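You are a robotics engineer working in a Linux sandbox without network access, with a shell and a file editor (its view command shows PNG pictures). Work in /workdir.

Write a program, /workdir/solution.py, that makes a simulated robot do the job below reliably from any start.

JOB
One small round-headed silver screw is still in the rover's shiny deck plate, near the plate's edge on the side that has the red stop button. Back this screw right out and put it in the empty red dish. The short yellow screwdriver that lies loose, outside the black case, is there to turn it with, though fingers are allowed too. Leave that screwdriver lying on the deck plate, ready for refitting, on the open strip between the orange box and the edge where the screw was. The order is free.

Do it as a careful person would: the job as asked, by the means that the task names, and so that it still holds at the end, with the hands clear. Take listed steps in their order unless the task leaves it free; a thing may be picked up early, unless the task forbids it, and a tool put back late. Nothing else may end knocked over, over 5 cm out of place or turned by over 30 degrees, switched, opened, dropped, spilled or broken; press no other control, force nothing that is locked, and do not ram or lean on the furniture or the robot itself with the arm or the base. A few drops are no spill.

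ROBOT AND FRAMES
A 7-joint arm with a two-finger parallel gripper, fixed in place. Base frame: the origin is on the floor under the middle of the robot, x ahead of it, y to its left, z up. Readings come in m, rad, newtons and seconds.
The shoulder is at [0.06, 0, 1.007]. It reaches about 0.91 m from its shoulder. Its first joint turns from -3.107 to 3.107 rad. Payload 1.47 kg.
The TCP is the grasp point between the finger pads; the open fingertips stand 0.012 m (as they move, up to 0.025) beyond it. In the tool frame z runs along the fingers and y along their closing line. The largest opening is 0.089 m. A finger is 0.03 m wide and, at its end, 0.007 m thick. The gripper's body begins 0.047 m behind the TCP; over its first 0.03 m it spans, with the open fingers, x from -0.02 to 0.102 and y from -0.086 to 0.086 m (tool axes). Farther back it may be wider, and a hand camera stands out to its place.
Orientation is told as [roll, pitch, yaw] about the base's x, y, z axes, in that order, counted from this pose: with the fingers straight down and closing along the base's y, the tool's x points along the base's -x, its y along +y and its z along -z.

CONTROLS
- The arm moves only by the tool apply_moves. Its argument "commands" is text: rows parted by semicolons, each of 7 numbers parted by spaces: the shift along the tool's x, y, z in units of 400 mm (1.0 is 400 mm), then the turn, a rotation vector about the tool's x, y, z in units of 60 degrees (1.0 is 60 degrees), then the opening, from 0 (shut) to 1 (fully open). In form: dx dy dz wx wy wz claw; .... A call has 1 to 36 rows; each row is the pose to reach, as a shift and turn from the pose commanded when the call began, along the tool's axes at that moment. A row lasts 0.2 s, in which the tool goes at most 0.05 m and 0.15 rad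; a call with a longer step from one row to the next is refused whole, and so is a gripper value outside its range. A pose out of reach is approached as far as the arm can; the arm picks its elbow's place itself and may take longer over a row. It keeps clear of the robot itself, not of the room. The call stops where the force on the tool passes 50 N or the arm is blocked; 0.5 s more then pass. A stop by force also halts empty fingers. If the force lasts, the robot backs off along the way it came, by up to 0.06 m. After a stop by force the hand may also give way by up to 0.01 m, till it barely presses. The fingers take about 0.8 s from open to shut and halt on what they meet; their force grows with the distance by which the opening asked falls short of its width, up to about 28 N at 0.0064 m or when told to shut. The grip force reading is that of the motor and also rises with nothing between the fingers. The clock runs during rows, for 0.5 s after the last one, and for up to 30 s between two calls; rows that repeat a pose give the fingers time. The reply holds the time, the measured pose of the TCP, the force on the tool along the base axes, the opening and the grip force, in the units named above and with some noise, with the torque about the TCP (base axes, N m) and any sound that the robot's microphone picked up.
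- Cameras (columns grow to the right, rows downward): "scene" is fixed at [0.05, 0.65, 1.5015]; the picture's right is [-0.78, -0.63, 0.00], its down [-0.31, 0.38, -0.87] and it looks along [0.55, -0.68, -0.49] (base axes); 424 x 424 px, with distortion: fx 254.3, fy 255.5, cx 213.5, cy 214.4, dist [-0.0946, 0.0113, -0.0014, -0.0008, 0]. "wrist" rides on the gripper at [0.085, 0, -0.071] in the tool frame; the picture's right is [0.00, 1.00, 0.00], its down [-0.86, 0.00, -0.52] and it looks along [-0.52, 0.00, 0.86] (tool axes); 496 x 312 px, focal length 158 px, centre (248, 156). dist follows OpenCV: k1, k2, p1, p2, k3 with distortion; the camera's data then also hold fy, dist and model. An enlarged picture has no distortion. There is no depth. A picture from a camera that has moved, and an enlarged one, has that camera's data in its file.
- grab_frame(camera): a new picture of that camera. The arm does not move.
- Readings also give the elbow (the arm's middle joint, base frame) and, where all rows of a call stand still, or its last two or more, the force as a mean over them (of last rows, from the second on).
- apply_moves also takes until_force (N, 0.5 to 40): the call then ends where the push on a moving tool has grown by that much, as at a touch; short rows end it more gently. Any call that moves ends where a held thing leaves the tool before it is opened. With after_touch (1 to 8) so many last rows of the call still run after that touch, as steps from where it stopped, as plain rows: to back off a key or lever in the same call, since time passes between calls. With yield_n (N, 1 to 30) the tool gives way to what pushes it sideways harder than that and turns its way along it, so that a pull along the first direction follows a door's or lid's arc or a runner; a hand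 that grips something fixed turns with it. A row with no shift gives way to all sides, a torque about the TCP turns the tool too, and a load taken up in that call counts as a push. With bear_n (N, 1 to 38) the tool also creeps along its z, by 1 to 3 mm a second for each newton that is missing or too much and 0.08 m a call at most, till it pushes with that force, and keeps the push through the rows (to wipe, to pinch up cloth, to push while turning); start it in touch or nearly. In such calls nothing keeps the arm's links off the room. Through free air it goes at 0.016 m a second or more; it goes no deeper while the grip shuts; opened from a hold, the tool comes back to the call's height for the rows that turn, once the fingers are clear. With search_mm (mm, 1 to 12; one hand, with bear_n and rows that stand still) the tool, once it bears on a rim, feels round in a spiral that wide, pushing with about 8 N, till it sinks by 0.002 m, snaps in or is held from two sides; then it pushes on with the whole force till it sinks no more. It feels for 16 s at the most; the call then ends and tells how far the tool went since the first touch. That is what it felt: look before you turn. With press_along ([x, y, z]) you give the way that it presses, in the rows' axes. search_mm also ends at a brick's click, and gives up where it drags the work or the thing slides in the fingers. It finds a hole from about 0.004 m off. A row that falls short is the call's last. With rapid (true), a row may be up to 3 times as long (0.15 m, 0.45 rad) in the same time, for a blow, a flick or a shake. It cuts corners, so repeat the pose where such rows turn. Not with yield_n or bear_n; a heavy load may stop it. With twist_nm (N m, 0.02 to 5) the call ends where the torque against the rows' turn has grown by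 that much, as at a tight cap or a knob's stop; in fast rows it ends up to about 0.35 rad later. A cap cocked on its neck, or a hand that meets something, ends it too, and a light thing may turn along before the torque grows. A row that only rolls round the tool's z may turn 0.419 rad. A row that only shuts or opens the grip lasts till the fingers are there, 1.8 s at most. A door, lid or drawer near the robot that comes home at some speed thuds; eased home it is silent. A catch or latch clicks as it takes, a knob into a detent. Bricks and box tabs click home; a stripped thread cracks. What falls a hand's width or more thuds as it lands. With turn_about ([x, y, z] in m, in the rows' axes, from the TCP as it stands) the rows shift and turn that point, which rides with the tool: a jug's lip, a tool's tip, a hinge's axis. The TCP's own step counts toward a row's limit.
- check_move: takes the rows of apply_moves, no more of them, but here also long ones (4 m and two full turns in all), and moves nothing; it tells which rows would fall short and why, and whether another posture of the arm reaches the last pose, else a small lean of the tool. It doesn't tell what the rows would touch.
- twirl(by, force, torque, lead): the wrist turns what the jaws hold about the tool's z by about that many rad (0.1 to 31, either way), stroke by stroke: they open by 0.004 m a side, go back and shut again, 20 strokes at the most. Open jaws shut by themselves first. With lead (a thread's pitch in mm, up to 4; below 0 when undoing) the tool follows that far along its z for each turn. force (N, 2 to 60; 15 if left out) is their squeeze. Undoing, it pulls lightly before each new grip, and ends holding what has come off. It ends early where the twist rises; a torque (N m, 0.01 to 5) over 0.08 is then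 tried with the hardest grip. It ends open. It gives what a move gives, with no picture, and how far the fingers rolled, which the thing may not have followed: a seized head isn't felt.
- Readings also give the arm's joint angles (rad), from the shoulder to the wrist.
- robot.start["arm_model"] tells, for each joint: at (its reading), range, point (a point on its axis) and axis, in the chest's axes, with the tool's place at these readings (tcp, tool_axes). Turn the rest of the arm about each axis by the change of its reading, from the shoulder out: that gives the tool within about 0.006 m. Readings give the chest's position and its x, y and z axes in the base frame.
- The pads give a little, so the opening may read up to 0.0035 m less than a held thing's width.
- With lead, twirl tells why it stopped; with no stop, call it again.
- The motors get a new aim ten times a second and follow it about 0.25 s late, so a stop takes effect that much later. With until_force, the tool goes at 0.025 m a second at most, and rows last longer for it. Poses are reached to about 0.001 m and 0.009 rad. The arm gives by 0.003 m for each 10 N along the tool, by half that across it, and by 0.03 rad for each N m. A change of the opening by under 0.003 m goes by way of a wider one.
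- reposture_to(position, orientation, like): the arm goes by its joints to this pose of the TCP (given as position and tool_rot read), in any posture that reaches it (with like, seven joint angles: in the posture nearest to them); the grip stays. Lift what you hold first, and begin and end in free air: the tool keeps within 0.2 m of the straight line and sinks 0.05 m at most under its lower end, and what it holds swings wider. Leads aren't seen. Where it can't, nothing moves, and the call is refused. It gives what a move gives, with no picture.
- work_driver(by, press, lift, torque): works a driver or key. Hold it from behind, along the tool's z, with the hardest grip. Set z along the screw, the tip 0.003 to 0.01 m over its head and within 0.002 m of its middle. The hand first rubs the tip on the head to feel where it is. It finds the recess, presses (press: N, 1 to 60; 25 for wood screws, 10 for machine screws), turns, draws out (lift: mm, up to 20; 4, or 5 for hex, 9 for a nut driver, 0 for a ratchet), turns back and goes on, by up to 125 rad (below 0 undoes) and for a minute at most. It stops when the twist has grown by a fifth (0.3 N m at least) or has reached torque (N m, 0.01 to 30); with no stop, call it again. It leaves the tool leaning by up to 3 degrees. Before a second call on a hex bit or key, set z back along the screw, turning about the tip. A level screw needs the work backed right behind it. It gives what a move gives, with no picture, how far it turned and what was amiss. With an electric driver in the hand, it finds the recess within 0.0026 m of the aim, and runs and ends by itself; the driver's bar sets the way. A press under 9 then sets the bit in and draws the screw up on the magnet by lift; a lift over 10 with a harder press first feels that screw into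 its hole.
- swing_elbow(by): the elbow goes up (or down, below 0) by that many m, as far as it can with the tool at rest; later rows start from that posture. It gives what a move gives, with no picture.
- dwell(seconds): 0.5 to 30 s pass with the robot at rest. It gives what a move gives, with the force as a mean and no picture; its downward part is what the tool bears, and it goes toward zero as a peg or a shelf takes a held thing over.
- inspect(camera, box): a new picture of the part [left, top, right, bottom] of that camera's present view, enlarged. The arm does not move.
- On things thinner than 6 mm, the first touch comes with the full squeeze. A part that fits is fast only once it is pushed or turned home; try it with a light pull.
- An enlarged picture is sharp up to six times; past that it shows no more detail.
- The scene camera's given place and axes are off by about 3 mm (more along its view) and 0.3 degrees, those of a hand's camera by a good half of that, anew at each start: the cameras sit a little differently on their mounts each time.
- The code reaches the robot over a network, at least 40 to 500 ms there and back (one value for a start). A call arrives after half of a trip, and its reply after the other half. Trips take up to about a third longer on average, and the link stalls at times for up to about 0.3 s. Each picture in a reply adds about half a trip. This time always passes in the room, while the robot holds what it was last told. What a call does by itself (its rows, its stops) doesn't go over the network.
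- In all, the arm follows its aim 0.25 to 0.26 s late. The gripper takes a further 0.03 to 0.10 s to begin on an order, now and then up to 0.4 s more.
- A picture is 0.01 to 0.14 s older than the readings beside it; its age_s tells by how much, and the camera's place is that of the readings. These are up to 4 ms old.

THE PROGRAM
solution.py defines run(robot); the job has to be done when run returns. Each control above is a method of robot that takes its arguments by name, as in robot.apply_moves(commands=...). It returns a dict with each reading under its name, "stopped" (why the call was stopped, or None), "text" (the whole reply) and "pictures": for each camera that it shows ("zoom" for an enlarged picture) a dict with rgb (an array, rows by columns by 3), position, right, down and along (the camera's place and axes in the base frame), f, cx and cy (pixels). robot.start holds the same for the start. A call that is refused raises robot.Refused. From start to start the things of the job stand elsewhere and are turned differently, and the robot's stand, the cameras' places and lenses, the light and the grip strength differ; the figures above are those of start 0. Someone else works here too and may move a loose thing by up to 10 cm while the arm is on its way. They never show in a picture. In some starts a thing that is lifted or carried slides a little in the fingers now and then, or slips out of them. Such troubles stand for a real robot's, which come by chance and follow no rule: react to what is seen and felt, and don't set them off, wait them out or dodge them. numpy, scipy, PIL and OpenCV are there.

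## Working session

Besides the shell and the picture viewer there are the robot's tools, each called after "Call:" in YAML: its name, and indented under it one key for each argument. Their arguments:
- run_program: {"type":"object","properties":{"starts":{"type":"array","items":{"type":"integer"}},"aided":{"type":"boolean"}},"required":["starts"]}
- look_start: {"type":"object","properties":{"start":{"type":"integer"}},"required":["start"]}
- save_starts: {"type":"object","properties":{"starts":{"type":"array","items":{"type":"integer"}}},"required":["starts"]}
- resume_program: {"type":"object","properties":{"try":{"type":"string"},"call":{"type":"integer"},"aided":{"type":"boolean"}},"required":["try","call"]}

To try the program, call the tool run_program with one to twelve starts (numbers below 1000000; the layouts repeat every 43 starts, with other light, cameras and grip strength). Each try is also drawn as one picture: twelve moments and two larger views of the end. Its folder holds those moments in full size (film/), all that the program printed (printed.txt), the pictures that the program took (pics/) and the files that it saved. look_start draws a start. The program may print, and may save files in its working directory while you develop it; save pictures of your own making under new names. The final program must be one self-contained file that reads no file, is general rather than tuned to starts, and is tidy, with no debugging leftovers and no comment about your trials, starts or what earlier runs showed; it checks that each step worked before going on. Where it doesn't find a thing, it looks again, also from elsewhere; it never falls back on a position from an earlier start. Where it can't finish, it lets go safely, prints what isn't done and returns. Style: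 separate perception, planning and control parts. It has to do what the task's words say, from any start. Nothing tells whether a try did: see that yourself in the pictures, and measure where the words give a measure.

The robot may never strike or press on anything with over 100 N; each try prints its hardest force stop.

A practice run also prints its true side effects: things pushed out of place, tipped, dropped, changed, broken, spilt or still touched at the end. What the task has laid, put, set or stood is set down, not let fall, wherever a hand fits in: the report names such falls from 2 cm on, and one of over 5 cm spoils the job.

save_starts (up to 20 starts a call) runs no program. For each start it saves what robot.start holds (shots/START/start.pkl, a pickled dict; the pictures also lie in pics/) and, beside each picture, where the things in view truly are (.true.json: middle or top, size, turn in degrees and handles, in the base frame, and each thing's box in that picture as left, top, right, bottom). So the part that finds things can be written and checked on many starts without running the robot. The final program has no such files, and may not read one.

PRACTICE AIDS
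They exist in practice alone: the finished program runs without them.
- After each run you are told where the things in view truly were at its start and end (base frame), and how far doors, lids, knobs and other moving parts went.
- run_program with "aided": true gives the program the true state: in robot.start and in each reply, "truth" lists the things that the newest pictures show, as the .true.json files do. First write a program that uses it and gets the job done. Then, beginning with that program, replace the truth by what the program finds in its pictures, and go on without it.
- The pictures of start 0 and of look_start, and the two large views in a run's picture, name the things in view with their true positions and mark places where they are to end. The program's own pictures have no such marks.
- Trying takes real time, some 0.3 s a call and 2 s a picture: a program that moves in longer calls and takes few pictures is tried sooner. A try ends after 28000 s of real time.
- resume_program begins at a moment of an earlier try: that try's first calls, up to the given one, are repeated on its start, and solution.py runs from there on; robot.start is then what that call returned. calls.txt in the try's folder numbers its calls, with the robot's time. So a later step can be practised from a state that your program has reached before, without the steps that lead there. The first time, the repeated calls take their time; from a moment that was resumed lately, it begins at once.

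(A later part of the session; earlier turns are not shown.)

```bash
cd /workdir; cat src/p1_model.py src/p2_see.py
```

```text
"""Back the screw out of the rover's deck, put it in the red dish, lay the screwdriver on the deck.

The file has four parts: models (shapes of the things and of the arm), perception (pictures to
poses), planning (poses to postures and paths) and control (the moves and the checks of the job).
"""
from dataclasses import dataclass

import cv2
import numpy as np
from scipy.optimize import minimize
from scipy.spatial.transform import Rotation

# ======================================================================================
# Models
# ======================================================================================

EX, EY, EZ = np.eye(3)
FINGERS_DOWN = np.diag([-1.0, 1.0, -1.0])
TABLE_Z = 0.75


def unit(v):
    v = np.asarray(v, float)
    return v / np.maximum(np.linalg.norm(v, axis=-1, keepdims=True), 1e-12)


def turn(axis, angle):
    return Rotation.from_rotvec(unit(axis) * angle).as_matrix()


def axes_from(z, x_hint):
    """Right-handed axes (columns) with this z, and x as near to the hint as it can be."""
    z = unit(z)
    x = unit(x_hint - np.dot(x_hint, z) * z)
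    return np.stack([x, np.cross(z, x), z], axis=1)


def ring(radius, z, count=24):
    a = np.linspace(0, 2 * np.pi, count, endpoint=False)
    return np.stack([radius * np.cos(a), radius * np.sin(a), np.full(count, z)], axis=1)


@dataclass
class Pose:
    p: np.ndarray
    R: np.ndarray

    def out(self, points):
        """Points of this frame, told in the outer frame."""
        return np.asarray(points, float) @ self.R.T + self.p

    def into(self, points):
        """Points of the outer frame, told in this frame."""
        return (np.asarray(points, float) - self.p) @ self.R

    def shifted(self, by):
        return Pose(self.p + by, self.R)


# The rover's frame lies on the deck, in the middle of the open strip: x runs along the strip
# toward the stop button, y from the deck's edge toward the orange box, z is the deck's normal.
DECK_HEIGHT = 0.318
DECK_TILT = axes_from([0.07, -0.04, 1.0], EX)
STRIP_HALF = np.array([0.065, 0.05])
SCREW_TOP = np.array([-0.0728, -0.0503, 0.013])
SCREW_LENGTH, SCREW_HEAD = 0.022, 0.009
BUTTON, BUTTON_RADIUS = np.array([0.0967, -0.0116, 0.0795]), 0.022
WHEELS = np.array([[-0.2756, -0.2064, -0.2016], [0.190, -0.2574, -0.167],
                   [-0.2756, 0.52, -0.23], [0.190, 0.57, -0.20]])
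WHEEL_RADIUS, WHEEL_HALF_WIDTH = 0.128, 0.045
ROVER_BOXES = np.array([  # x from, x to, y from, y to, z from, z to
    [-0.150, 0.200, -0.064, 0.400, -0.145, 0.000],   # deck and chassis
    [-0.105, 0.140, 0.052, 0.330, 0.000, 0.125],     # orange box
    [-0.095, -0.037, 0.018, 0.060, 0.088, 0.106],    # antenna bracket
    [-0.110, -0.070, 0.025, 0.060, 0.050, 0.090],    # antenna cable
    [0.058, 0.135, -0.080, 0.012, 0.000, 0.040],     # foot and wires of the stop button
    [-0.125, 0.125, -0.113, -0.060, -0.143, -0.036],  # power supply
    [-0.135, -0.085, -0.070, -0.050, -0.177, -0.100],  # plate under the chassis
    [0.165, 0.245, -0.085, 0.000, -0.260, -0.100],   # sensor under the tail
    [0.095, 0.130, -0.185, -0.125, -0.185, -0.130],  # bracket of the rear leg
    [0.130, 0.310, -0.120, 0.400, -0.150, 0.020],    # wiring at the tail
    [-0.260, -0.100, 0.095, 0.220, 0.000, 0.200],    # camera head
    [-0.300, -0.140, 0.000, 0.330, -0.170, -0.010],  # front suspension
    [-0.300, -0.235, -0.150, -0.020, -0.238, -0.170],  # front motor
])
ROVER_RODS = np.array([  # one end, other end, radius
    [-0.0686, 0.039, 0.10, -0.0686, 0.039, 0.28, 0.013],   # antenna
    [-0.1285, 0.269, 0.05, -0.1285, 0.269, 0.35, 0.025],   # far antenna
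    [0.0967, -0.0116, 0.02, 0.0967, -0.0116, 0.062, 0.025],  # stop button
    [-0.0728, -0.0503, -0.01, -0.0728, -0.0503, 0.0, 0.006],  # boss of the screw
])
ROVER_LEGS = np.array([  # x, z of the upper end; x, z of the lower end; y from, y to; radius
    [-0.200, -0.120, -0.275, -0.195, -0.160, 0.020, 0.052],
    [0.150, -0.095, 0.195, -0.165, -0.210, -0.060, 0.052],
])

# The dish's frame lies in the middle of its foot, z toward its opening.
DISH_RIM, DISH_FOOT, DISH_HEIGHT, DISH_FLOOR = 0.063, 0.050, 0.035, 0.004

# The screwdriver's frame lies in the middle of its handle, x toward its tip.
HANDLE_LENGTH, HANDLE_RADIUS, SHAFT_LENGTH = 0.075, 0.010, 0.090

# The arm as spheres: link (1 to 7), joint whose point they are told from, offset, radius.
# The offsets hold with all joints at zero.
ARM_SPHERES = np.array([
    [1, 0, 0.0, 0.0, 0.0, 0.058],
    [2, 0, 0.0, 0.09, 0.0, 0.053], [2, 0, 0.0, 0.075, 0.07, 0.045],
    [2, 0, 0.0, 0.03, 0.11, 0.05], [2, 0, 0.0, 0.0, 0.17, 0.05],
    [3, 2, 0.0, 0.0, -0.07, 0.05], [3, 2, 0.03, 0.0, -0.03, 0.048], [3, 2, 0.0525, 0.0, 0.0, 0.05],
    [4, 3, 0.0, -0.08, 0.0, 0.048], [4, 3, -0.04, -0.07, 0.05, 0.043],
    [4, 3, -0.0775, -0.02, 0.09, 0.048], [4, 3, -0.0775, 0.0, 0.14, 0.046],
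    [5, 4, 0.0, 0.0, -0.16, 0.048], [5, 4, 0.0, -0.04, -0.1, 0.038],
    [5, 4, 0.0, -0.055, -0.05, 0.035], [5, 4, 0.0, -0.055, 0.0, 0.04],
    [6, 4, 0.0, 0.027, 0.0, 0.047], [6, 4, 0.0, -0.04, 0.0, 0.045], [6, 4, -0.04, 0.015, 0.0, 0.045],
    [6, 4, -0.076, 0.0, -0.003, 0.045], [6, 4, -0.076, 0.0, 0.045, 0.04],
    [6, 4, -0.035, 0.01, 0.025, 0.04],
])
STAND_RODS = np.array([  # the robot's column, camera post and camera head, in the base frame
    [0.06, 0.0, 0.70, 0.06, 0.0, 0.98, 0.058],
    [-0.10, 0.164, 0.70, -0.10, 0.164, 1.47, 0.03],
    [-0.063, 0.182, 1.547, -0.063, 0.182, 1.548, 0.09],
])
FINGER_REACH, FULL_OPENING = 0.025, 0.089
EYE = Pose(np.array([0.085, 0.0, -0.071]),
           np.stack([EY, unit([-0.8556, 0, -0.5177]), unit([-0.5177, 0, 0.8556])], axis=1))


def hand_spheres(width):
    """The hand at this opening as spheres (x, y, z, radius) in the tool frame."""
    half = width / 2
    paired = [[x, half + 0.004, 0.0205, 0.0045] for x in (-0.0105, 0.0, 0.0105)]
    paired += [[x, half + 0.005, 0.008, 0.007] for x in (-0.009, 0.009)]
    paired += [[x, half + 0.007, -0.008, 0.009] for x in (-0.008, 0.008)]
    paired += [[0.0, half + 0.013, -0.024, 0.016], [0.0, 0.036 + 0.72 * half, -0.042, 0.019],
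               [0.0, 0.030, -0.066, 0.025], [0.0, 0.022, -0.10, 0.034], [0.0, 0.014, -0.135, 0.04]]
    paired = np.array(paired)
    single = [[0.0, 0.0, -0.064, 0.026], [0.0, 0.0, -0.165, 0.043], [0.0, -0.048, -0.165, 0.014],
              [-0.042, 0.0, -0.10, 0.026], [0.088, 0.0, -0.083, 0.021], [0.058, 0.0, -0.107, 0.014]]
    return np.concatenate([paired, paired * [1, -1, 1, 1], single])


def rover_pose(x, y, yaw):
    """The pose of a rover that stands on the table."""
    return Pose(np.array([x, y, TABLE_Z + DECK_HEIGHT]), turn(EZ, yaw) @ DECK_TILT)


def driver_spheres(driver):
    """The screwdriver at this pose as spheres (x, y, z, radius)."""
    handle = np.linspace(-1, 1, 5) * (HANDLE_LENGTH / 2 - HANDLE_RADIUS)
    shaft = HANDLE_LENGTH / 2 + np.linspace(0.15, 1, 6) * (SHAFT_LENGTH - 0.003)
    radii = np.r_[np.full(5, HANDLE_RADIUS), np.full(6, 0.004)]
    return np.c_[driver.out(np.outer(np.r_[handle, shaft], EX)), radii]


def rod_distance(points, rods):
    """Distance from each point to the nearest of the rods."""
    along = rods[:, 3:6] - rods[:, :3]
    rel = points[:, None] - rods[:, :3]
    t = np.clip((rel * along).sum(-1) / (along * along).sum(-1), 0, 1)
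    return (np.linalg.norm(rel - t[..., None] * along, axis=-1) - rods[:, 6]).min(1)


def slab_distance(*excess):
    """Signed distance to a solid, from how far a point lies beyond each pair of its faces."""
    outside = np.sqrt(sum(np.maximum(e, 0) ** 2 for e in excess))
    return outside + np.minimum(np.maximum.reduce(excess), 0)


def rover_distance(points):
    """Signed distance to the rover of points in its frame."""
    x, y, z = points.T[:, :, None]
    b = ROVER_BOXES.T
    boxes = slab_distance(np.maximum(b[0] - x, x - b[1]), np.maximum(b[2] - y, y - b[3]),
                          np.maximum(b[4] - z, z - b[5]))
    w, shoulder = WHEELS.T, 0.02
    wheels = slab_distance(np.hypot(x - w[0], z - w[2]) - WHEEL_RADIUS + shoulder,
                           np.abs(y - w[1]) - WHEEL_HALF_WIDTH + shoulder) - shoulder
    g = ROVER_LEGS.T
    dx, dz = g[2] - g[0], g[3] - g[1]
    t = np.clip(((x - g[0]) * dx + (z - g[1]) * dz) / (dx * dx + dz * dz), 0, 1)
    legs = slab_distance(np.hypot(x - g[0] - t * dx, z - g[1] - t * dz) - g[6],
                         np.maximum(g[4] - y, y - g[5]))
    return np.minimum.reduce([boxes.min(1), wheels.min(1), legs.min(1),
                              rod_distance(points, ROVER_RODS)])


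def dish_distance(points):
    """Distance to the wall and floor of the dish of points in its frame."""
    section = np.stack([np.hypot(points[:, 0], points[:, 1]), 0 * points[:, 0], points[:, 2]], axis=1)
    return rod_distance(section, np.array([
        [0.0, 0, 0.002, DISH_FOOT - 0.002, 0, 0.002, 0.002],
        [DISH_FOOT - 0.002, 0, 0.002, DISH_RIM - 0.002, 0, DISH_HEIGHT - 0.002, 0.002]]))


# ======================================================================================
# Perception
# ======================================================================================

def ramp(x, zero, one):
    return np.clip((x - zero) / (one - zero), 0, 1)


class View:
    """A picture with its camera, freed of distortion. The hand is given as spheres."""

    def __init__(self, picture, hand):
        self.eye = Pose(np.array(picture["position"], float),
                        np.stack([picture["right"], picture["down"], picture["along"]], axis=1))
        self.f, self.centre = picture["f"], np.array([picture["cx"], picture["cy"]])
        rgb = np.ascontiguousarray(picture["rgb"], np.float32) / 255
        self.shape = rgb.shape[:2]
        if "dist" in picture:
            pinhole = np.array([[self.f, 0, self.centre[0]], [0, self.f, self.centre[1]], [0, 0, 1]])
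            lens = pinhole.copy()
            lens[1, 1] = picture.get("fy", self.f)
            rgb = cv2.undistort(rgb, lens, np.array(picture["dist"], float), None, pinhole)
        self.rgb = rgb
        hue, self.saturation, self.value = cv2.split(cv2.cvtColor(cv2.GaussianBlur(rgb, (0, 0), 0.6), cv2.COLOR_RGB2HSV))
        self.hue = (hue + 90) % 360 - 90
        self.rays = self.ray(np.stack(np.meshgrid(np.arange(self.shape[1]), np.arange(self.shape[0])), axis=-1))
        self.open = np.ones(self.shape, bool)
        for centre, radius in zip(hand[:, :3] - self.eye.p, 1.2 * hand[:, 3]):
            if np.linalg.norm(centre) > 1.5 * radius:
                self.open &= self.rays @ centre < np.sqrt(centre @ centre - radius ** 2)

    def pixel(self, points):
        local = self.eye.into(points)
        return self.centre + self.f * local[..., :2] / np.maximum(local[..., 2:], 1e-3)

    def ray(self, pixels):
        flat = (np.asarray(pixels, float) - self.centre) / self.f
        return unit(flat @ self.eye.R[:, :2].T + self.eye.R[:, 2])

    def on_plane(self, rays, point, normal=EZ):
        """Where these rays meet a plane; those that miss it end far away."""
        reach = np.dot(point - self.eye.p, normal) / np.minimum(rays @ normal, -0.02)
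        return self.eye.p + rays * reach[..., None]

    def sample(self, image, points, outside=0.0):
        """The image's values at these points, which are given as rows of points."""
        at = self.pixel(points).astype(np.float32)
        return cv2.remap(image.astype(np.float32), at, None, cv2.INTER_LINEAR, borderValue=(outside,) * 4)

    def red(self):
        return ramp(np.abs(self.hue), 17, 10) * ramp(self.saturation, 0.25, 0.4) * ramp(self.value, 0.08, 0.14)

    def wood(self):
        return ramp(np.abs(self.hue - 33), 17, 11) * ramp(self.saturation, 0.25, 0.4) * ramp(self.value, 0.2, 0.35)

    def blue(self):
        return ramp(np.abs(self.hue - 220), 35, 20) * ramp(self.saturation, 0.12, 0.25) * ramp(self.value, 0.12, 0.2)

    def yellow(self):
        least = 42 + 9 * ramp(self.value, 0.9, 1.0) * ramp(self.saturation, 0.8, 0.65)
        return ramp(self.hue - least, -2, 2) * (self.hue < 75) * (self.saturation > 0.45) * (self.value > 0.15)

    def past_rover(self, rover, height):
        """Which pixels see down to this height without meeting the rover or the hand."""
        rays = self.rays[1::3, 1::3].reshape(-1, 3)
        ends = np.linalg.norm(self.on_plane(rays, height * EZ) - self.eye.p, axis=1)
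        gone, going = np.zeros(len(rays)), np.flatnonzero(ends < 1.6)
        for _ in range(30):
            free = rover_distance(rover.into(self.eye.p + rays[going] * gone[going, None]))
            gone[going] += np.maximum(free, 0.004) * (free > 0)
            going = going[(free > 0) & (gone[going] < ends[going])]
        reached = (gone >= ends).astype(np.uint8).reshape(self.rays[1::3, 1::3].shape[:2])
        return self.open & (cv2.resize(reached, self.shape[::-1], interpolation=cv2.INTER_NEAREST) > 0)


def blobs(mask, least):
    """The connected parts of a mask that have at least so many pixels, the largest first."""
    count, labels, stats, _ = cv2.connectedComponentsWithStats(mask.astype(np.uint8))
    areas = stats[:, cv2.CC_STAT_AREA]
    return [labels == k for k in sorted(range(1, count), key=lambda k: -areas[k])[:8] if areas[k] >= least]


def disc(radius):
    return cv2.getStructuringElement(cv2.MORPH_ELLIPSE, (2 * max(1, round(radius)) + 1,) * 2)


def see_rover(views, shoulder):
    """The rover's rough pose, and a score of the match from -1 to 1.

    The two near tyres have to be dark, and the table round them has to have the table's colours.
    The side of the deck that has the screw is taken to be within the arm's reach.
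    """
    tyre = np.concatenate([ring(0.118, y, 12) for y in (-0.026, 0.026)])[:, [0, 2, 1]]
    tyres = np.concatenate([wheel + tyre for wheel in WHEELS[:2]])
    round_tyres = [[x, y, TABLE_Z] for x, y in (
        *[(x, -0.335) for x in np.linspace(-0.5, 0.45, 14)], *[(x, -0.275) for x in np.linspace(-0.45, 0.0, 8)],
        *[(x, y) for x in (-0.5, -0.13, -0.06, 0.01, 0.38) for y in (-0.23, -0.17)], (-0.55, -0.05), (0.42, 0.0))]
    upright = rover_pose(0, 0, 0)
    points = np.r_[upright.out(tyres), round_tyres]
    on_tyre = np.arange(len(points)) < len(tyres)
    maps = []
    for view in views:
        dark = ramp(view.value, 0.42, 0.26) * ramp(view.saturation * view.value, 0.22, 0.14)
        maps.append(cv2.GaussianBlur((dark - np.maximum(view.wood(), view.blue())) * view.open, (0, 0), 1.0))

    def score(guesses):
        c, s = np.cos(guesses[:, 2:]), np.sin(guesses[:, 2:])
        x, y = points[:, 0] - guesses[:, :1], points[:, 1] - guesses[:, 1:2]
        at = np.stack([shoulder[0] + c * x - s * y, shoulder[1] + s * x + c * y, points[:, 2] + 0 * x], axis=-1)
        seen = sum(view.sample(image, at) for view, image in zip(views, maps)) / len(views)
        return (seen[:, on_tyre].mean(1) - seen[:, ~on_tyre].mean(1)) / 2

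    def grid(*ranges):
        return np.stack(np.meshgrid(*ranges, indexing="ij"), axis=-1).reshape(-1, 3)

    guesses = grid(np.arange(-0.6, 0.6, 0.03), np.arange(-0.9, -0.42, 0.03), np.radians(np.arange(0, 360, 4)))
    scores = np.concatenate([score(part) for part in np.array_split(guesses, 8)])
    near = grid(*[np.linspace(-1, 1, 11)] * 3) * [0.03, 0.03, 0.07]
    guesses = (guesses[np.argsort(-scores)[:12], None] + near).reshape(-1, 3)
    scores = score(guesses)
    x, y, yaw = guesses[np.argmax(scores)]
    origin = shoulder - turn(EZ, yaw) @ [x, y, 0]
    return rover_pose(origin[0], origin[1], yaw), scores.max()


def see_button(view, rover):
    """The ray toward the middle of the stop button's red cap, or None."""
    expected = rover.out(BUTTON)
    scale = view.f / np.linalg.norm(expected - view.eye.p)
    red = ((view.red() > 0.5) & view.open).astype(np.uint8)
    outlines = cv2.findContours(cv2.morphologyEx(red, cv2.MORPH_CLOSE, disc(0.001 * scale)),
                                cv2.RETR_EXTERNAL, cv2.CHAIN_APPROX_SIMPLE)[0]
    solid = cv2.morphologyEx(cv2.drawContours(red, outlines, -1, 1, -1), cv2.MORPH_OPEN, disc(0.006 * scale))
    for blob in blobs(solid, 50):
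        cap = rover.into(view.on_plane(view.rays[blob], expected, rover.R[:, 2]))[:, :2].astype(np.float32)
        centre, radius = cv2.minEnclosingCircle(cap)
        if 0.75 < radius / BUTTON_RADIUS < 1.3 and np.linalg.norm(centre - BUTTON[:2]) < 0.07:
            return unit(rover.out([*centre, BUTTON[2]]) - view.eye.p)
    return None


def see_screw_heads(view, near, reach):
    """Rays toward the likeliest screw heads within reach of the pose near, with their contrast.

    A head is a dark round recess with a lighter ring all round it.
    """
    cell, recess = 0.00015, 0.0026
    side = np.arange(-reach - SCREW_HEAD, reach + SCREW_HEAD, cell)
    plane = np.stack([*np.meshgrid(side, side), np.zeros((len(side),) * 2)], axis=-1)
    light = view.sample(np.log(view.rgb.mean(2) + 0.04), near.out(plane))
    x, y = np.meshgrid(*[np.arange(-30, 31) * cell] * 2)
    radius = np.hypot(x, y)
    sector = np.floor(np.arctan2(y, x) / (np.pi / 4)) % 8

    def mean_over(mask):
        return cv2.filter2D(light, -1, (mask / mask.sum()).astype(np.float32))

    inside, rim = np.abs(radius - recess + 0.0007) < 0.0005, np.abs(radius - recess - 0.0006) < 0.0005
    steps = np.array([mean_over(rim & (sector == k)) - mean_over(inside & (sector == k)) for k in range(8)])
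    contrast = np.sqrt(np.maximum(steps, 0)).mean(0) ** 2 * (steps.min(0) > 0)
    contrast *= (np.hypot(plane[..., 0], plane[..., 1]) < reach) & (view.sample(view.open, near.out(plane)) > 0.5)
    heads = []
    for blob in blobs((contrast > 0.12) & (contrast >= 0.9 * cv2.dilate(contrast, disc(15))), 1):
        heads.append((unit(near.out(plane[blob].mean(0)) - view.eye.p), contrast[blob].max()))
    return sorted(heads, key=lambda head: -head[1])[:4]


def triangulate(eyes, rays):
    """The point nearest to the rays, and how far it is from the farthest of them."""
    across = np.eye(3) - np.einsum("ia,ib->iab", rays, rays)
    point = np.linalg.solve(across.sum(0), np.einsum("iab,ib->a", across, eyes))
    return point, np.linalg.norm(np.einsum("iab,ib->ia", across, point - np.array(eyes)), axis=1).max()


def match_screw(first, second, rover):
    """The top of the screw from two sightings (eye, heads), or None if they do not agree on one."""
    best, top = 0, None
    for ray_a, contrast_a in first[1]:
        for ray_b, contrast_b in second[1]:
            point, miss = triangulate([first[0], second[0]], [ray_a, ray_b])
            if miss < 0.001 and abs(rover.into(point)[2] - SCREW_TOP[2]) < 0.016 and contrast_a * contrast_b > best:
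                best, top = contrast_a * contrast_b, point
    return top


def rover_through(screw_top, button_eye, button_ray):
    """The pose of the rover that has its screw here and its stop button on this ray."""
    screw, button = DECK_TILT @ SCREW_TOP, DECK_TILT @ BUTTON
    seen = button_eye + button_ray * (screw_top[2] + (button - screw)[2] - button_eye[2]) / button_ray[2]
    heading = turn(EZ, np.arctan2(*(seen - screw_top)[1::-1]) - np.arctan2(*(button - screw)[1::-1]))
    return Pose(screw_top - heading @ screw, heading @ DECK_TILT)


def axis_from_turned_sightings(points, tools, up):
    """The true place of a point that was seen twice, with the hand turned about its own z.

    An error in the camera's mounting turns along with the hand, and so drops out.
    """
    rows = np.block([[np.eye(3), tool.R[:, :2]] for tool in tools] + [[up[None], np.zeros((1, 2))]])
    return np.linalg.lstsq(rows, np.r_[np.concatenate(points), up @ points[0]], rcond=None)[0][:3]


def dish_outline(view, dish):
    """How much of each pixel the dish covers at this pose."""
    corners = view.pixel(dish.out(np.r_[ring(DISH_RIM, DISH_HEIGHT, 32), ring(DISH_FOOT, 0, 32)]))
    hull = cv2.convexHull(np.round(np.clip(corners, -2000, 2000) * 16).astype(np.int32))
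    return cv2.fillConvexPoly(np.zeros(view.shape, np.uint8), hull, 255, cv2.LINE_AA, 4) / np.float32(255)


def within_work_area(rover, point):
    x, y, _ = rover.into(point)
    return -0.7 < x < 0.6 and -0.45 < y < 0.35


def see_dish(view, rover):
    """The dish's pose and the share of it that is in sight, or None."""
    free = view.past_rover(rover, TABLE_Z + DISH_HEIGHT)
    red = view.red() * free
    evidence = red - np.maximum(view.wood(), view.blue()) * free - 0.05
    best = None
    for blob in blobs(cv2.morphologyEx((red > 0.5).astype(np.uint8), cv2.MORPH_OPEN, disc(2)), 40)[:4]:
        def standing(xy):
            return Pose(np.r_[xy, TABLE_Z], np.eye(3))

        def misfit(xy):
            return -np.vdot(dish_outline(view, standing(xy)), evidence)

        guess = view.on_plane(unit(view.rays[blob].mean(0)), (TABLE_Z + DISH_HEIGHT / 2) * EZ)[:2]
        guess = min(guess + np.r_[ring(0, 0, 1), ring(0.02, 0, 6), ring(0.045, 0, 10)][:, :2], key=misfit)
        fit = minimize(misfit, guess, method="Nelder-Mead",
                       options=dict(initial_simplex=guess + 0.01 * np.eye(3)[:, :2], xatol=3e-4, fatol=1e9))
        dish = standing(fit.x)
        if not within_work_area(rover, dish.p):
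            continue
        outline = dish_outline(view, dish)
        share = -fit.fun / max(outline.sum(), 1)
        if share > 0.15 and np.vdot(outline, red) > 0.6 * np.vdot(outline, free) and (best is None or share > best[1]):
            best = dish, share
    return best


def see_driver(view, free, surface):
    """The pose of the loose screwdriver on a surface (a pose whose z is its normal), or None.

    Only pixels marked as free count. The handle is a yellow bar of the right size; the shaft
    is a thin line that stands out from the surface at one of its ends.
    """
    up = surface.R[:, 2]
    yellow = cv2.morphologyEx(((view.yellow() > 0.5) & free).astype(np.uint8), cv2.MORPH_CLOSE, disc(2))
    best, found = 0, None
    for blob in blobs(yellow, 25):
        spots = surface.into(view.on_plane(view.rays[blob], surface.p + HANDLE_RADIUS * up, up))
        axes = np.linalg.eigh(np.cov(spots[:, :2].T))[1]
        low, high = np.percentile(spots[:, :2] @ axes, [0.5, 99.5], axis=0)
        (width, length), middle = high - low, np.r_[axes @ (low + high) / 2, HANDLE_RADIUS]
        if not (0.012 < width < 0.036 and 0.058 < length < 0.095):
            continue
        angles = np.arctan2(axes[1, 1], axes[0, 1]) + np.add.outer([0, np.pi], np.linspace(-0.15, 0.15, 21)).ravel()
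        poses = [Pose(surface.out(middle), surface.R @ turn(EZ, angle)) for angle in angles]
        shaft = np.outer(HANDLE_LENGTH / 2 + np.linspace(0.1, 0.9, 20) * SHAFT_LENGTH, EX)
        lines = [np.array([pose.out(shaft + aside * EY) for pose in poses]) for aside in (0, -0.006, 0.006)]
        on, left, right = (view.sample(np.dstack([view.saturation, view.value]), line) for line in lines)
        stands_out = np.maximum((on - left) * (on - right), 0).sum(-1) ** 0.5
        shafts = (stands_out * (view.sample(free, lines[0]) > 0.9)).mean(1)
        around = cv2.dilate(blob.astype(np.uint8), disc(4)).astype(bool) & ~blob
        merit = min(shafts.max(), 0.15) * np.median(view.saturation[blob]) ** 3 * np.median(view.value[around])
        if shafts.max() > 0.03 and np.median(view.saturation[blob]) > 0.55 and merit > best:
            best, found = merit, poses[np.argmax(shafts)]
    return found
```

```bash
cd /workdir; cat src/p3_plan.py
```

```text
# ======================================================================================
# Planning
# ======================================================================================

STRAIGHT_ELBOW = 0.4
OPEN_AIR = np.array([-0.05, -0.36, 0.05])  # in the rover's frame: over the gap between the wheels


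class Kinematics:
    """The arm's chain, for many postures at once."""

    def __init__(self, start):
        model = start["arm_model"]
        chest = Pose(np.array(start["chest position"]), np.array(start["chest axes"]).T)
        self.limits = np.array(model["range"])
        self.limits[3, 0] = STRAIGHT_ELBOW
        self.points = chest.out(model["point"])
        self.axes = unit(np.array(model["axis"]) @ chest.R.T)
        R, t = self.links(-np.array([model["at"]]))
        tool_axes = Rotation.from_matrix(chest.R @ np.array(model["tool_axes"]).T).as_matrix()
        self.home = Pose(R[0, 6] @ chest.out(model["tcp"]) + t[0, 6], R[0, 6] @ tool_axes)
        self.points = np.einsum("jab,jb->ja", R[0], self.points) + t[0]
        self.axes = np.einsum("jab,jb->ja", R[0], self.axes)

    def links(self, q):
        """How each link is turned and shifted in the postures q."""
        R, t = np.empty((len(q), 7, 3, 3)), np.empty((len(q), 7, 3))
        last_R, last_t = np.eye(3)[None], np.zeros((1, 3))
        for j, (point, axis) in enumerate(zip(self.points, self.axes)):
            K = np.cross(np.eye(3), axis)
            step = np.eye(3) + np.sin(q[:, j, None, None]) * K + (1 - np.cos(q[:, j, None, None])) * (K @ K)
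            last_t = last_t + (last_R @ (point - step @ point)[..., None])[..., 0]
            last_R = last_R @ step
            R[:, j], t[:, j] = last_R, last_t
        return R, t

    def tool(self, q):
        R, t = self.links(np.asarray(q, float)[None])
        return Pose(R[0, 6] @ self.home.p + t[0, 6], R[0, 6] @ self.home.R)

    def carry(self, q, points, link):
        """Where points that ride on the given links are in the postures q, and their Jacobians."""
        R, t = self.links(q)
        at = (R[:, link] @ points[..., None])[..., 0] + t[:, link]
        pivots = (R @ self.points[..., None])[..., 0] + t
        axes = (R @ self.axes[..., None])[..., 0]

        def jacobian(posture, point):
            moved = np.arange(7) <= link[point][..., None]
            lever = at[posture, point][..., None, :] - pivots[posture]
            return np.cross(axes[posture], lever) * moved[..., None]

        return at, jacobian


class Space:
    """The room as the arm meets it, with the hand at one opening and with what it holds."""

    def __init__(self, kin, rover, width, dish=None, loose=None, held=None):
        self.kin, self.rover, self.dish, self.loose = kin, rover, dish, loose
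        hand = hand_spheres(width) if held is None else np.r_[hand_spheres(width), held]
        told_from = kin.points[ARM_SPHERES[:, 1].astype(int)]
        self.centres = np.r_[told_from + ARM_SPHERES[:, 2:5], kin.home.out(hand[:, :3])]
        self.radii = np.r_[ARM_SPHERES[:, 5], hand[:, 3]]
        self.link = np.r_[ARM_SPHERES[:, 0].astype(int) - 1, np.full(len(hand), 6)]
        self.bulky = bulky = self.radii > 0.012
        apart = (self.link[None] - self.link[:, None] >= 3) & (self.link[None] >= 4) & bulky & bulky[:, None]
        camera = len(ARM_SPHERES) + np.argmax(hand_spheres(width)[:, 0])
        apart[self.link == 4, camera] = True
        self.pairs = np.array(np.nonzero(apart))

    def room(self, points, sphere):
        """Free room round the given spheres when they are at these points.

        The table and the loose things are known more exactly than the rover, so the room
        toward them counts double.
        """
        radius = self.radii[sphere]
        exact = [points[:, 2] - TABLE_Z]
        if self.dish is not None:
            exact.append(dish_distance(self.dish.into(points)))
        if self.loose is not None:
            exact.append((np.linalg.norm(points[:, None] - self.loose[:, :3], axis=-1) - self.loose[:, 3]).min(1))
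        rough = [rover_distance(self.rover.into(points)), rod_distance(points, STAND_RODS[1:]),
                 np.where(self.link[sphere] >= 3, rod_distance(points, STAND_RODS[:1]), 1.0)]
        return np.minimum(2 * (np.minimum.reduce(exact) - radius), np.minimum.reduce(rough) - radius)

    def gaps(self, at):
        """Free room round each sphere, and between the spheres that could meet each other."""
        room = self.room(at.reshape(-1, 3), np.tile(np.arange(at.shape[1]), len(at))).reshape(len(at), -1)
        a, b = self.pairs
        return room, np.linalg.norm(at[:, a] - at[:, b], axis=-1) - self.radii[a] - self.radii[b]

    def clearance(self, q, bulky_only=False):
        """The least free room in each of the postures q, if asked for without the slim fingertips."""
        room, between = self.gaps(self.kin.carry(np.atleast_2d(q), self.centres, self.link)[0])
        return np.minimum(room[:, self.bulky | (not bulky_only)].min(1), between.min(1))

    def hand_crowding(self, tool, margin):
        """How badly the hand alone falls short of the margin at this pose."""
        hand = np.flatnonzero(self.link == 6)
        room = self.room(tool.out(self.kin.home.into(self.centres[hand])), hand)
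        return (np.maximum(margin[hand] - room, 0) ** 2).sum()

    def repulsion(self, q, margin):
        """Cost of coming nearer than the margin to anything: value, gradient, curvature."""
        at, jacobian = self.kin.carry(q, self.centres, self.link)
        room, between = self.gaps(at)
        margin = np.broadcast_to(margin, room.shape)
        i, s = np.nonzero(room < margin)
        slope = np.stack([self.room(at[i, s] + 1e-4 * e, s) - room[i, s] for e in np.eye(3)], axis=1) / 1e-4
        k, pair = np.nonzero(between < 0.03)
        a, b = self.pairs[:, pair]
        rows = np.r_[(jacobian(i, s) @ slope[..., None])[..., 0],
                     ((jacobian(k, a) - jacobian(k, b)) @ unit(at[k, a] - at[k, b])[..., None])[..., 0]]
        have, want = np.r_[room[i, s], between[k, pair]], np.r_[margin[i, s], np.full(len(k), 0.03)]
        tight = np.minimum(have - np.minimum(want / 2, 0.015), 0)
        short, rows = have - want + 3 * tight, rows * (1 + 3 * (tight < 0))[:, None]
        who = np.r_[i, k]
        cost, grad, curve = np.zeros(len(q)), np.zeros((len(q), 7)), np.zeros((len(q), 7, 7))
        np.add.at(cost, who, short ** 2)
        np.add.at(grad, who, rows * short[:, None])
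        np.add.at(curve, who, rows[:, :, None] * rows[:, None, :])
        return cost, grad, curve

    def near_limits(self, q):
        """Cost of coming near the ends of the joints' ranges: value, gradient, curvature."""
        low, high = self.kin.limits.T
        over = 0.06 * (np.maximum(q - high + 0.35, 0) + np.minimum(q - low - 0.35, 0))
        return (over ** 2).sum(1), 0.06 * over, 0.06 ** 2 * (over != 0)[:, :, None] * np.eye(7)

    def within_limits(self, q):
        return np.clip(q, self.kin.limits[:, 0] + 0.08, self.kin.limits[:, 1] - 0.08)

    def margins(self, bulky, slim):
        return np.where(self.bulky, bulky, slim)

    def arm_margins(self):
        """Margins for a search in which the pose of the hand is given."""
        return np.where(self.link < 6, 0.035, -1)


@dataclass
class Aims:
    """Points of the tool frame that should be at given places, for each of several variants."""
    points: np.ndarray    # variant, aim, xyz
    targets: np.ndarray   # variant, aim, xyz
    weights: np.ndarray   # aim, xyz

    @classmethod
    def of(cls, *variants):
        """Each variant is a list of (tool point, target, weight)."""
        return cls(np.array([[aim[0] for aim in v] for v in variants], float),
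                   np.array([[aim[1] for aim in v] for v in variants], float),
                   np.array([np.ones(3) * aim[2] for aim in variants[0]]))

    @classmethod
    def poses(cls, *poses):
        corners = 0.1 * np.r_[np.zeros((1, 3)), np.eye(3)]
        return cls.of(*[[(c, pose.out(c), 8.0) for c in corners] for pose in poses])


@dataclass
class Posture:
    q: np.ndarray
    variant: int
    cost: float


def likely_postures(kin, toward, count, rng):
    """Random postures that reach toward a place, to start a search from."""
    bearing = np.arctan2(*(toward - kin.points[0])[1::-1])
    return np.c_[bearing + rng.normal(0, 0.6, count), rng.uniform(-0.6, 1.6, count),
                 rng.normal(0, 0.9, count), rng.uniform(0.5, 2.8, count), rng.uniform(-3, 3, count),
                 rng.uniform(-1.6, 2.6, count), rng.uniform(-3, 3, count)]


def find_postures(space, aims, now, margin, seeds=160, stay=0.004):
    """Postures that meet the aims and keep the margin as well as they can, the best first.

    Damped Gauss-Newton from many seeds; the worse ones are dropped on the way. With no seeds,
    each variant is searched from the present posture alone.
    """
    kin, variants = space.kin, len(aims.points)
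    points = kin.home.out(aims.points)
    on_hand = np.full(points.shape[1], 6)
    q = np.r_[np.tile(now, (variants, 1)),
              likely_postures(kin, aims.targets[0, 0], seeds, np.random.default_rng(0))]
    q, variant = space.within_limits(q), np.arange(len(q)) % variants

    def weigh(q, variant, with_room):
        at, jacobian = kin.carry(q, points[variant], on_hand)
        miss = ((at - aims.targets[variant]) * aims.weights).reshape(len(q), -1)
        J = jacobian(np.arange(len(q))[:, None], np.arange(len(on_hand))[None])
        J = (J.swapaxes(2, 3) * aims.weights[..., None]).reshape(len(q), -1, 7)
        terms = [((miss ** 2).sum(1), (miss[:, None] @ J)[:, 0], J.swapaxes(1, 2) @ J),
                 (stay ** 2 * ((q - now) ** 2).sum(1), stay ** 2 * (q - now), stay ** 2 * np.eye(7)),
                 space.near_limits(q)]
        if with_room:
            terms.append(space.repulsion(q, margin))
        return [sum(part) for part in zip(*terms)]

    for rounds, with_room, share in ((20, False, 1.0), (8, True, 0.5), (12, True, 0.5), (30, True, 1.0)):
        damping, state = np.full(len(q), 0.02), weigh(q, variant, with_room)
        for _ in range(rounds):
            step = -np.linalg.solve(state[2] + damping[:, None, None] * np.eye(7), state[1][..., None])[..., 0]
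            trial = space.within_limits(q + step / np.maximum(1, np.abs(step).max(1, keepdims=True) / 0.5))
            tried = weigh(trial, variant, with_room)
            better = tried[0] < state[0]
            for kept, new in zip([q, *state], [trial, *tried]):
                kept[better] = new[better]
            damping = np.maximum(damping * np.where(better, 0.35, 5.0), 1e-6)
        best = np.argsort(state[0])[:max(int(len(q) * share), 24 if seeds else variants)]
        q, variant, cost = q[best], variant[best], state[0][best]
    found = []
    for posture in map(Posture, q, variant, cost):
        if all(f.variant != posture.variant or np.abs(f.q - posture.q).max() > 0.3 for f in found):
            found.append(posture)
    return found


def between(a, b, step=0.015):
    """Closely spaced postures on the straight way from a to b."""
    return np.linspace(a, b, 2 + int(np.abs(b - a).max() / step))


def free_room(space, postures):
    """The least free room of each sphere (and pair of spheres) over the postures."""
    return np.concatenate(space.gaps(space.kin.carry(postures, space.centres, space.link)[0]), axis=1).min(0)


def relax_path(space, corners, count=36):
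    """A smooth path that starts out through the corners and is pushed away from the obstacles."""
    run = np.r_[0, np.cumsum(np.linalg.norm(np.diff(corners, axis=0), axis=1) + 1e-6)]
    path = np.stack([np.interp(np.linspace(0, run[-1], count), run, c) for c in corners.T], axis=1)
    inner, taut = count - 2, 0.03
    bend = np.kron(taut * (2 * np.eye(inner) - np.eye(inner, k=1) - np.eye(inner, k=-1)), np.eye(7))

    def weigh(path):
        cost, grad, curve = map(sum, zip(space.repulsion(path[1:-1], 0.045), space.near_limits(path[1:-1])))
        blocks = (np.eye(inner)[:, None, :, None] * curve[:, :, None, :]).reshape(bend.shape)
        return (cost.sum() + taut * (np.diff(path, axis=0) ** 2).sum(),
                (grad - taut * np.diff(path, 2, axis=0)).ravel(), blocks + bend)

    damping, state = 0.01, weigh(path)
    for _ in range(40):
        trial = path.copy()
        trial[1:-1] -= np.linalg.solve(state[2] + damping * np.eye(len(bend)), state[1]).reshape(-1, 7)
        trial[1:-1] = space.within_limits(trial[1:-1])
        tried = weigh(trial)
        damping *= 0.4 if tried[0] < state[0] else 5.0
        if tried[0] < state[0]:
            settled, path, state = tried[0] > 0.999 * state[0], trial, tried
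            if settled:
                break
    return path


def shorten(space, path):
    """The few postures of a path between which the arm may go straight and keep nearly its room."""
    stops, here = [], 0
    while here < len(path) - 1:
        ahead = here + 1
        for far in range(len(path) - 1, here + 1, -1):
            if np.abs(path[far] - path[here]).max() > 1.3:
                continue
            way = between(path[here], path[far], 0.03)
            heights = space.kin.carry(way, space.kin.home.p[None], np.array([6]))[0][:, 0, 2]
            wanted = np.minimum(free_room(space, path[here:far + 1]) - 0.002, 0.028)
            if heights.min() > min(heights[0], heights[-1]) - 0.03 and (free_room(space, way) >= wanted).all():
                ahead = far
                break
        stops.append(path[ahead])
        here = ahead
    return stops


def back_out(space, q):
    """Postures that lead step by step from q out to where the whole arm has ample room."""
    way = [q]
    for _ in range(10):
        if space.clearance(way[-1]) > 0.035:
            break
        tool = space.kin.tool(way[-1])
        step = 0.03 * unit(unit(space.rover.out(OPEN_AIR) - tool.p) - tool.R[:, 2])
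        aims = Aims.of([(np.zeros(3), tool.p + step, 1.0)])
        way.append(find_postures(space, aims, way[-1], 0.04, seeds=0, stay=0.06)[0].q)
    return way


def plan_path(space, now, goal, detours=5):
    """Postures to go through from now to the goal, or None if no clear way is found."""
    ends = free_room(space, np.array([now, goal]))
    if np.abs(goal - now).max() < 1.3:
        if (free_room(space, between(now, goal)) >= np.minimum(ends - 0.001, 0.028)).all():
            return [goal]
    out, back = back_out(space, now), back_out(space, goal)[::-1]
    a, b = out[-1], back[0]
    rng = np.random.default_rng(0)
    vias = space.within_limits(a + rng.uniform(0.2, 0.8, (300, 1)) * (b - a) + rng.normal(0, 0.5, (300, 7)))
    vias = vias[space.clearance(vias) > 0.04][:60]
    crowding = [space.repulsion(np.r_[np.linspace(a, v, 8), np.linspace(v, b, 8)], 0.03)[0].sum() for v in vias]
    for via in [(a + b) / 2, *vias[np.argsort(crowding)[:detours].astype(int)]]:
        path = relax_path(space, np.array([*out, via, *back]))
        way = np.concatenate([between(*leg) for leg in zip(path, path[1:])])
        if (free_room(space, way) >= np.minimum(ends - 0.004, np.clip(ends.min() - 0.004, 0.005, 0.012))).all():
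            return shorten(space, path)
    return None


def posture_near(space, tool, q):
    """The posture for this pose of the tool that is nearest to q and keeps room round the arm."""
    return find_postures(space, Aims.poses(tool), q, space.arm_margins(), seeds=0, stay=0.01)[0].q


def reaches(space, q, tool):
    at = space.kin.tool(q)
    return np.linalg.norm(at.p - tool.p) < 0.002 and np.abs(at.R - tool.R).max() < 0.02


def plan_look(space, now, eye, target, offset=0.25):
    """Postures that bring the hand's camera near to eye, with the target in plain sight."""
    sight = unit(EYE.R[:, 2] - offset * EYE.R[:, 1])
    aims = Aims.of([(EYE.p, eye, 0.5), (EYE.p + np.linalg.norm(target - eye) * sight, target, 1.0)])
    found = find_postures(space, aims, now, 0.045, seeds=60, stay=0.008)
    return [f.q for f in found if space.clearance(f.q) > 0.025][:4]


STROKE, SCREW_GRIP, SCREW_HOVER = 1.2, 0.0185, 0.06
SCREW_IN_HAND = np.array([[0, 0, SCREW_GRIP + z, r] for z, r in ((0.004, 0.0045), (0.012, 0.003), (0.019, 0.003))])


def plan_strokes(space, now, top):
    """Ways to undo the screw in strokes that touch nothing: (posture over it, axes for the grip).

    Both are for the beginning of a stroke. At the end of the arm's reach the hand leans a little.
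    """
    up, margin = space.rover.R[:, 2], space.margins(0.025, -1)

    def aims(height, *axes):
        return Aims.of(*[[(height * EZ, top, 8.0), ((height - 0.1) * EZ, top + 0.1 * up, 3.0),
                          (height * EZ + 0.1 * EX, top + 0.1 * R[:, 0], 0.5)] for R in axes])

    sides = [axes_from(-up, space.rover.R @ side) for side in ring(1, 0, 36)]
    crowding = [max(space.hand_crowding(Pose(top + SCREW_GRIP * up, R @ turn(EZ, roll)), margin)
                    for roll in np.linspace(-0.5, 0.5, 9) * STROKE) for R in sides]
    roomy = np.argsort(crowding)[:10]
    sweep = np.outer(np.linspace(0.5, -0.5, 13) * STROKE, np.eye(7)[6])
    found = find_postures(space, aims(0.03, *[sides[k] for k in roomy]), now, space.arm_margins(), seeds=200)
    ways = []
    for f in sorted(found, key=lambda f: f.cost + 4 * crowding[roomy[f.variant]]):
        spare = space.kin.limits[6, 1] - abs(f.q[6]) - STROKE / 2
        if len(ways) < 4 and spare > 0.3 and space.clearance(f.q + sweep, bulky_only=True).min() > 0.004:
            R = space.kin.tool(f.q + sweep[0]).R
            over = find_postures(space, aims(SCREW_HOVER, R), f.q + sweep[0], space.arm_margins(), 0, 0.01)[0].q
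            ways.append((over, R))
    return ways


def drop_aims(dish, height, firmness):
    """The screw's middle at this height in the dish; the jaws side by side, so that it falls free."""
    middle, target = np.array([0, 0, SCREW_GRIP + SCREW_LENGTH / 2]), dish.out([0, 0, height])
    return Aims.of([(middle, target, [0.6, 0.6, firmness]), (middle + 0.1 * EY, target, [0, 0, 0.15]),
                    (middle - 0.1 * EZ, target + 0.1 * EZ, 0.08)])


def screw_over_dish(space, q):
    """How far the held screw's middle is from the dish's axis, and how high over its floor."""
    x, y, z = space.dish.into(space.kin.tool(q).out([0, 0, SCREW_GRIP + SCREW_LENGTH / 2]))
    return np.hypot(x, y), z - DISH_FLOOR


def plan_hover(space, now, seeds):
    """Postures that hold the screw just over the rim's height, inside the rim."""
    found = find_postures(space, drop_aims(space.dish, 0.052, 1.5), now, space.margins(0.028, 0.014), seeds)
    return [f.q for f in found if screw_over_dish(space, f.q)[0] < DISH_FOOT - 0.004
            and screw_over_dish(space, f.q)[1] < 0.065 and abs(space.kin.tool(f.q).R[2, 1]) < 0.6
            and space.clearance(f.q) > 0.004 and space.clearance(f.q, bulky_only=True) > 0.012][:6]


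def plan_lowering(space, now):
    """The posture near now that brings the screw as low into the dish as the room allows."""
    best = now
    for height in (0.042, 0.034, 0.026, 0.017):
        q = find_postures(space, drop_aims(space.dish, height, 3.0), best, space.margins(0.02, 0.008), 0, 0.02)[0].q
        way = between(now, q)
        if (screw_over_dish(space, q)[0] > DISH_FOOT - 0.006 or space.clearance(way).min() < 0.003
                or space.clearance(way, bulky_only=True).min() < min(0.012, space.clearance(now, True)[0] - 0.001)):
            break
        best = q
    return best


DRIVER_OPENING, RELEASE_OPENING, APPROACH = 0.036, 0.030, 0.05


def hand_on_driver(driver, facing, rake, lean):
    """The tool's pose for a grip across the handle, the fingertips just clear of the ground.

    facing: 1 with the camera toward the tip, -1 toward the butt. rake turns the hand about the
    closing line, lean about the screwdriver's axis.
    """
    R = turn(EX, lean) @ axes_from(-EZ, facing * EX) @ turn(EY, rake)
    corners = np.array([[x, y, 0] for x in (-0.013, 0.013) for y in (-0.022, 0.022)])
    depth = (HANDLE_RADIUS - 0.002 + (corners @ R[2]).min()) / -R[2, 2]
    return Pose(driver.out(-0.004 * EX - R[:, 2] * (FINGER_REACH - max(depth, 0.003))), driver.R @ R)


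def laying_poses(rover, held):
    """Poses of the tool that lay the held screwdriver along the strip, each with a cost."""
    options = []
    for heading, x in ((np.pi, 0.010), (0.0, -0.075)):
        for y in (-0.008, -0.016, -0.024):
            lying = Pose(rover.out([x, y, HANDLE_RADIUS]), rover.R @ turn(EZ, heading))
            for lean in np.radians([-24, -16, -8, 0, 8, 16, 24]):
                R = lying.R @ turn(EX, lean) @ held.R.T
                tilt = np.arcsin(R[:, 1] @ rover.R[:, 2])
                options.append((Pose(lying.p - R @ held.p, R), (0.04 * tilt) ** 2 + (0.3 * (y + 0.008)) ** 2))
    return options


def ranked_by_room(space, options, margin):
    """Options (pose, cost) with the hand's lack of room added to the cost, the best first."""
    return sorted(((pose, cost + space.hand_crowding(pose, margin)) for pose, cost in options), key=lambda o: o[1])


def plan_approach(space, now, options, away):
    """Pairs (posture, pose): from the posture, the tool goes straight in to the pose."""
    pairs = []
    aims = Aims.poses(*[pose for pose, _ in options])
    for f in find_postures(space, aims, now, space.arm_margins(), seeds=40 * len(options)):
        pose, cost = options[f.variant]
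        if reaches(space, f.q, pose) and space.clearance(f.q, bulky_only=True) > 0.006:
            pairs.append((f.cost + cost, f.q, pose))
    approaches = []
    for _, q, pose in sorted(pairs, key=lambda pair: pair[0])[:4]:
        before = posture_near(space, pose.shifted(away(pose)), q)
        if space.clearance(between(before, q), bulky_only=True).min() > 0.004:
            approaches.append((before, pose))
    return approaches


def relative(outer, inner):
    return Pose(outer.into(inner.p), outer.R.T @ inner.R)


def plan_pick(space, now, driver):
    """Approaches to grips on the screwdriver with which it can also be laid on the strip."""
    margin = space.margins(0.022, 0.002)
    options = []
    for facing in (1, -1):
        for rake in np.radians([0, 15, -15, 30, -30, 42, -42]):
            held = relative(hand_on_driver(driver, facing, rake, 0), driver)
            laying = ranked_by_room(space, laying_poses(space.rover, held), margin)[0][1]
            options += [(hand_on_driver(driver, facing, rake, lean), laying + (0.015 * rake) ** 2 + (0.05 * lean) ** 2)
                        for lean in np.radians([0, 9, -9])]
    options = ranked_by_room(space, options, margin)
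    for some in (options[:4], options[4:12]):
        approaches = plan_approach(space, now, some, lambda pose: -APPROACH * pose.R[:, 2])
        if approaches:
            return approaches
    return []


def plan_laying(space, now, held):
    """Approaches to poses that lay the held screwdriver on the strip."""
    margin = space.margins(0.022, 0.0)
    options = ranked_by_room(space, laying_poses(space.rover, held), margin)[:6]
    return plan_approach(space, now, options, lambda pose: space.rover.R @ [0, -0.012, 0.03])
```

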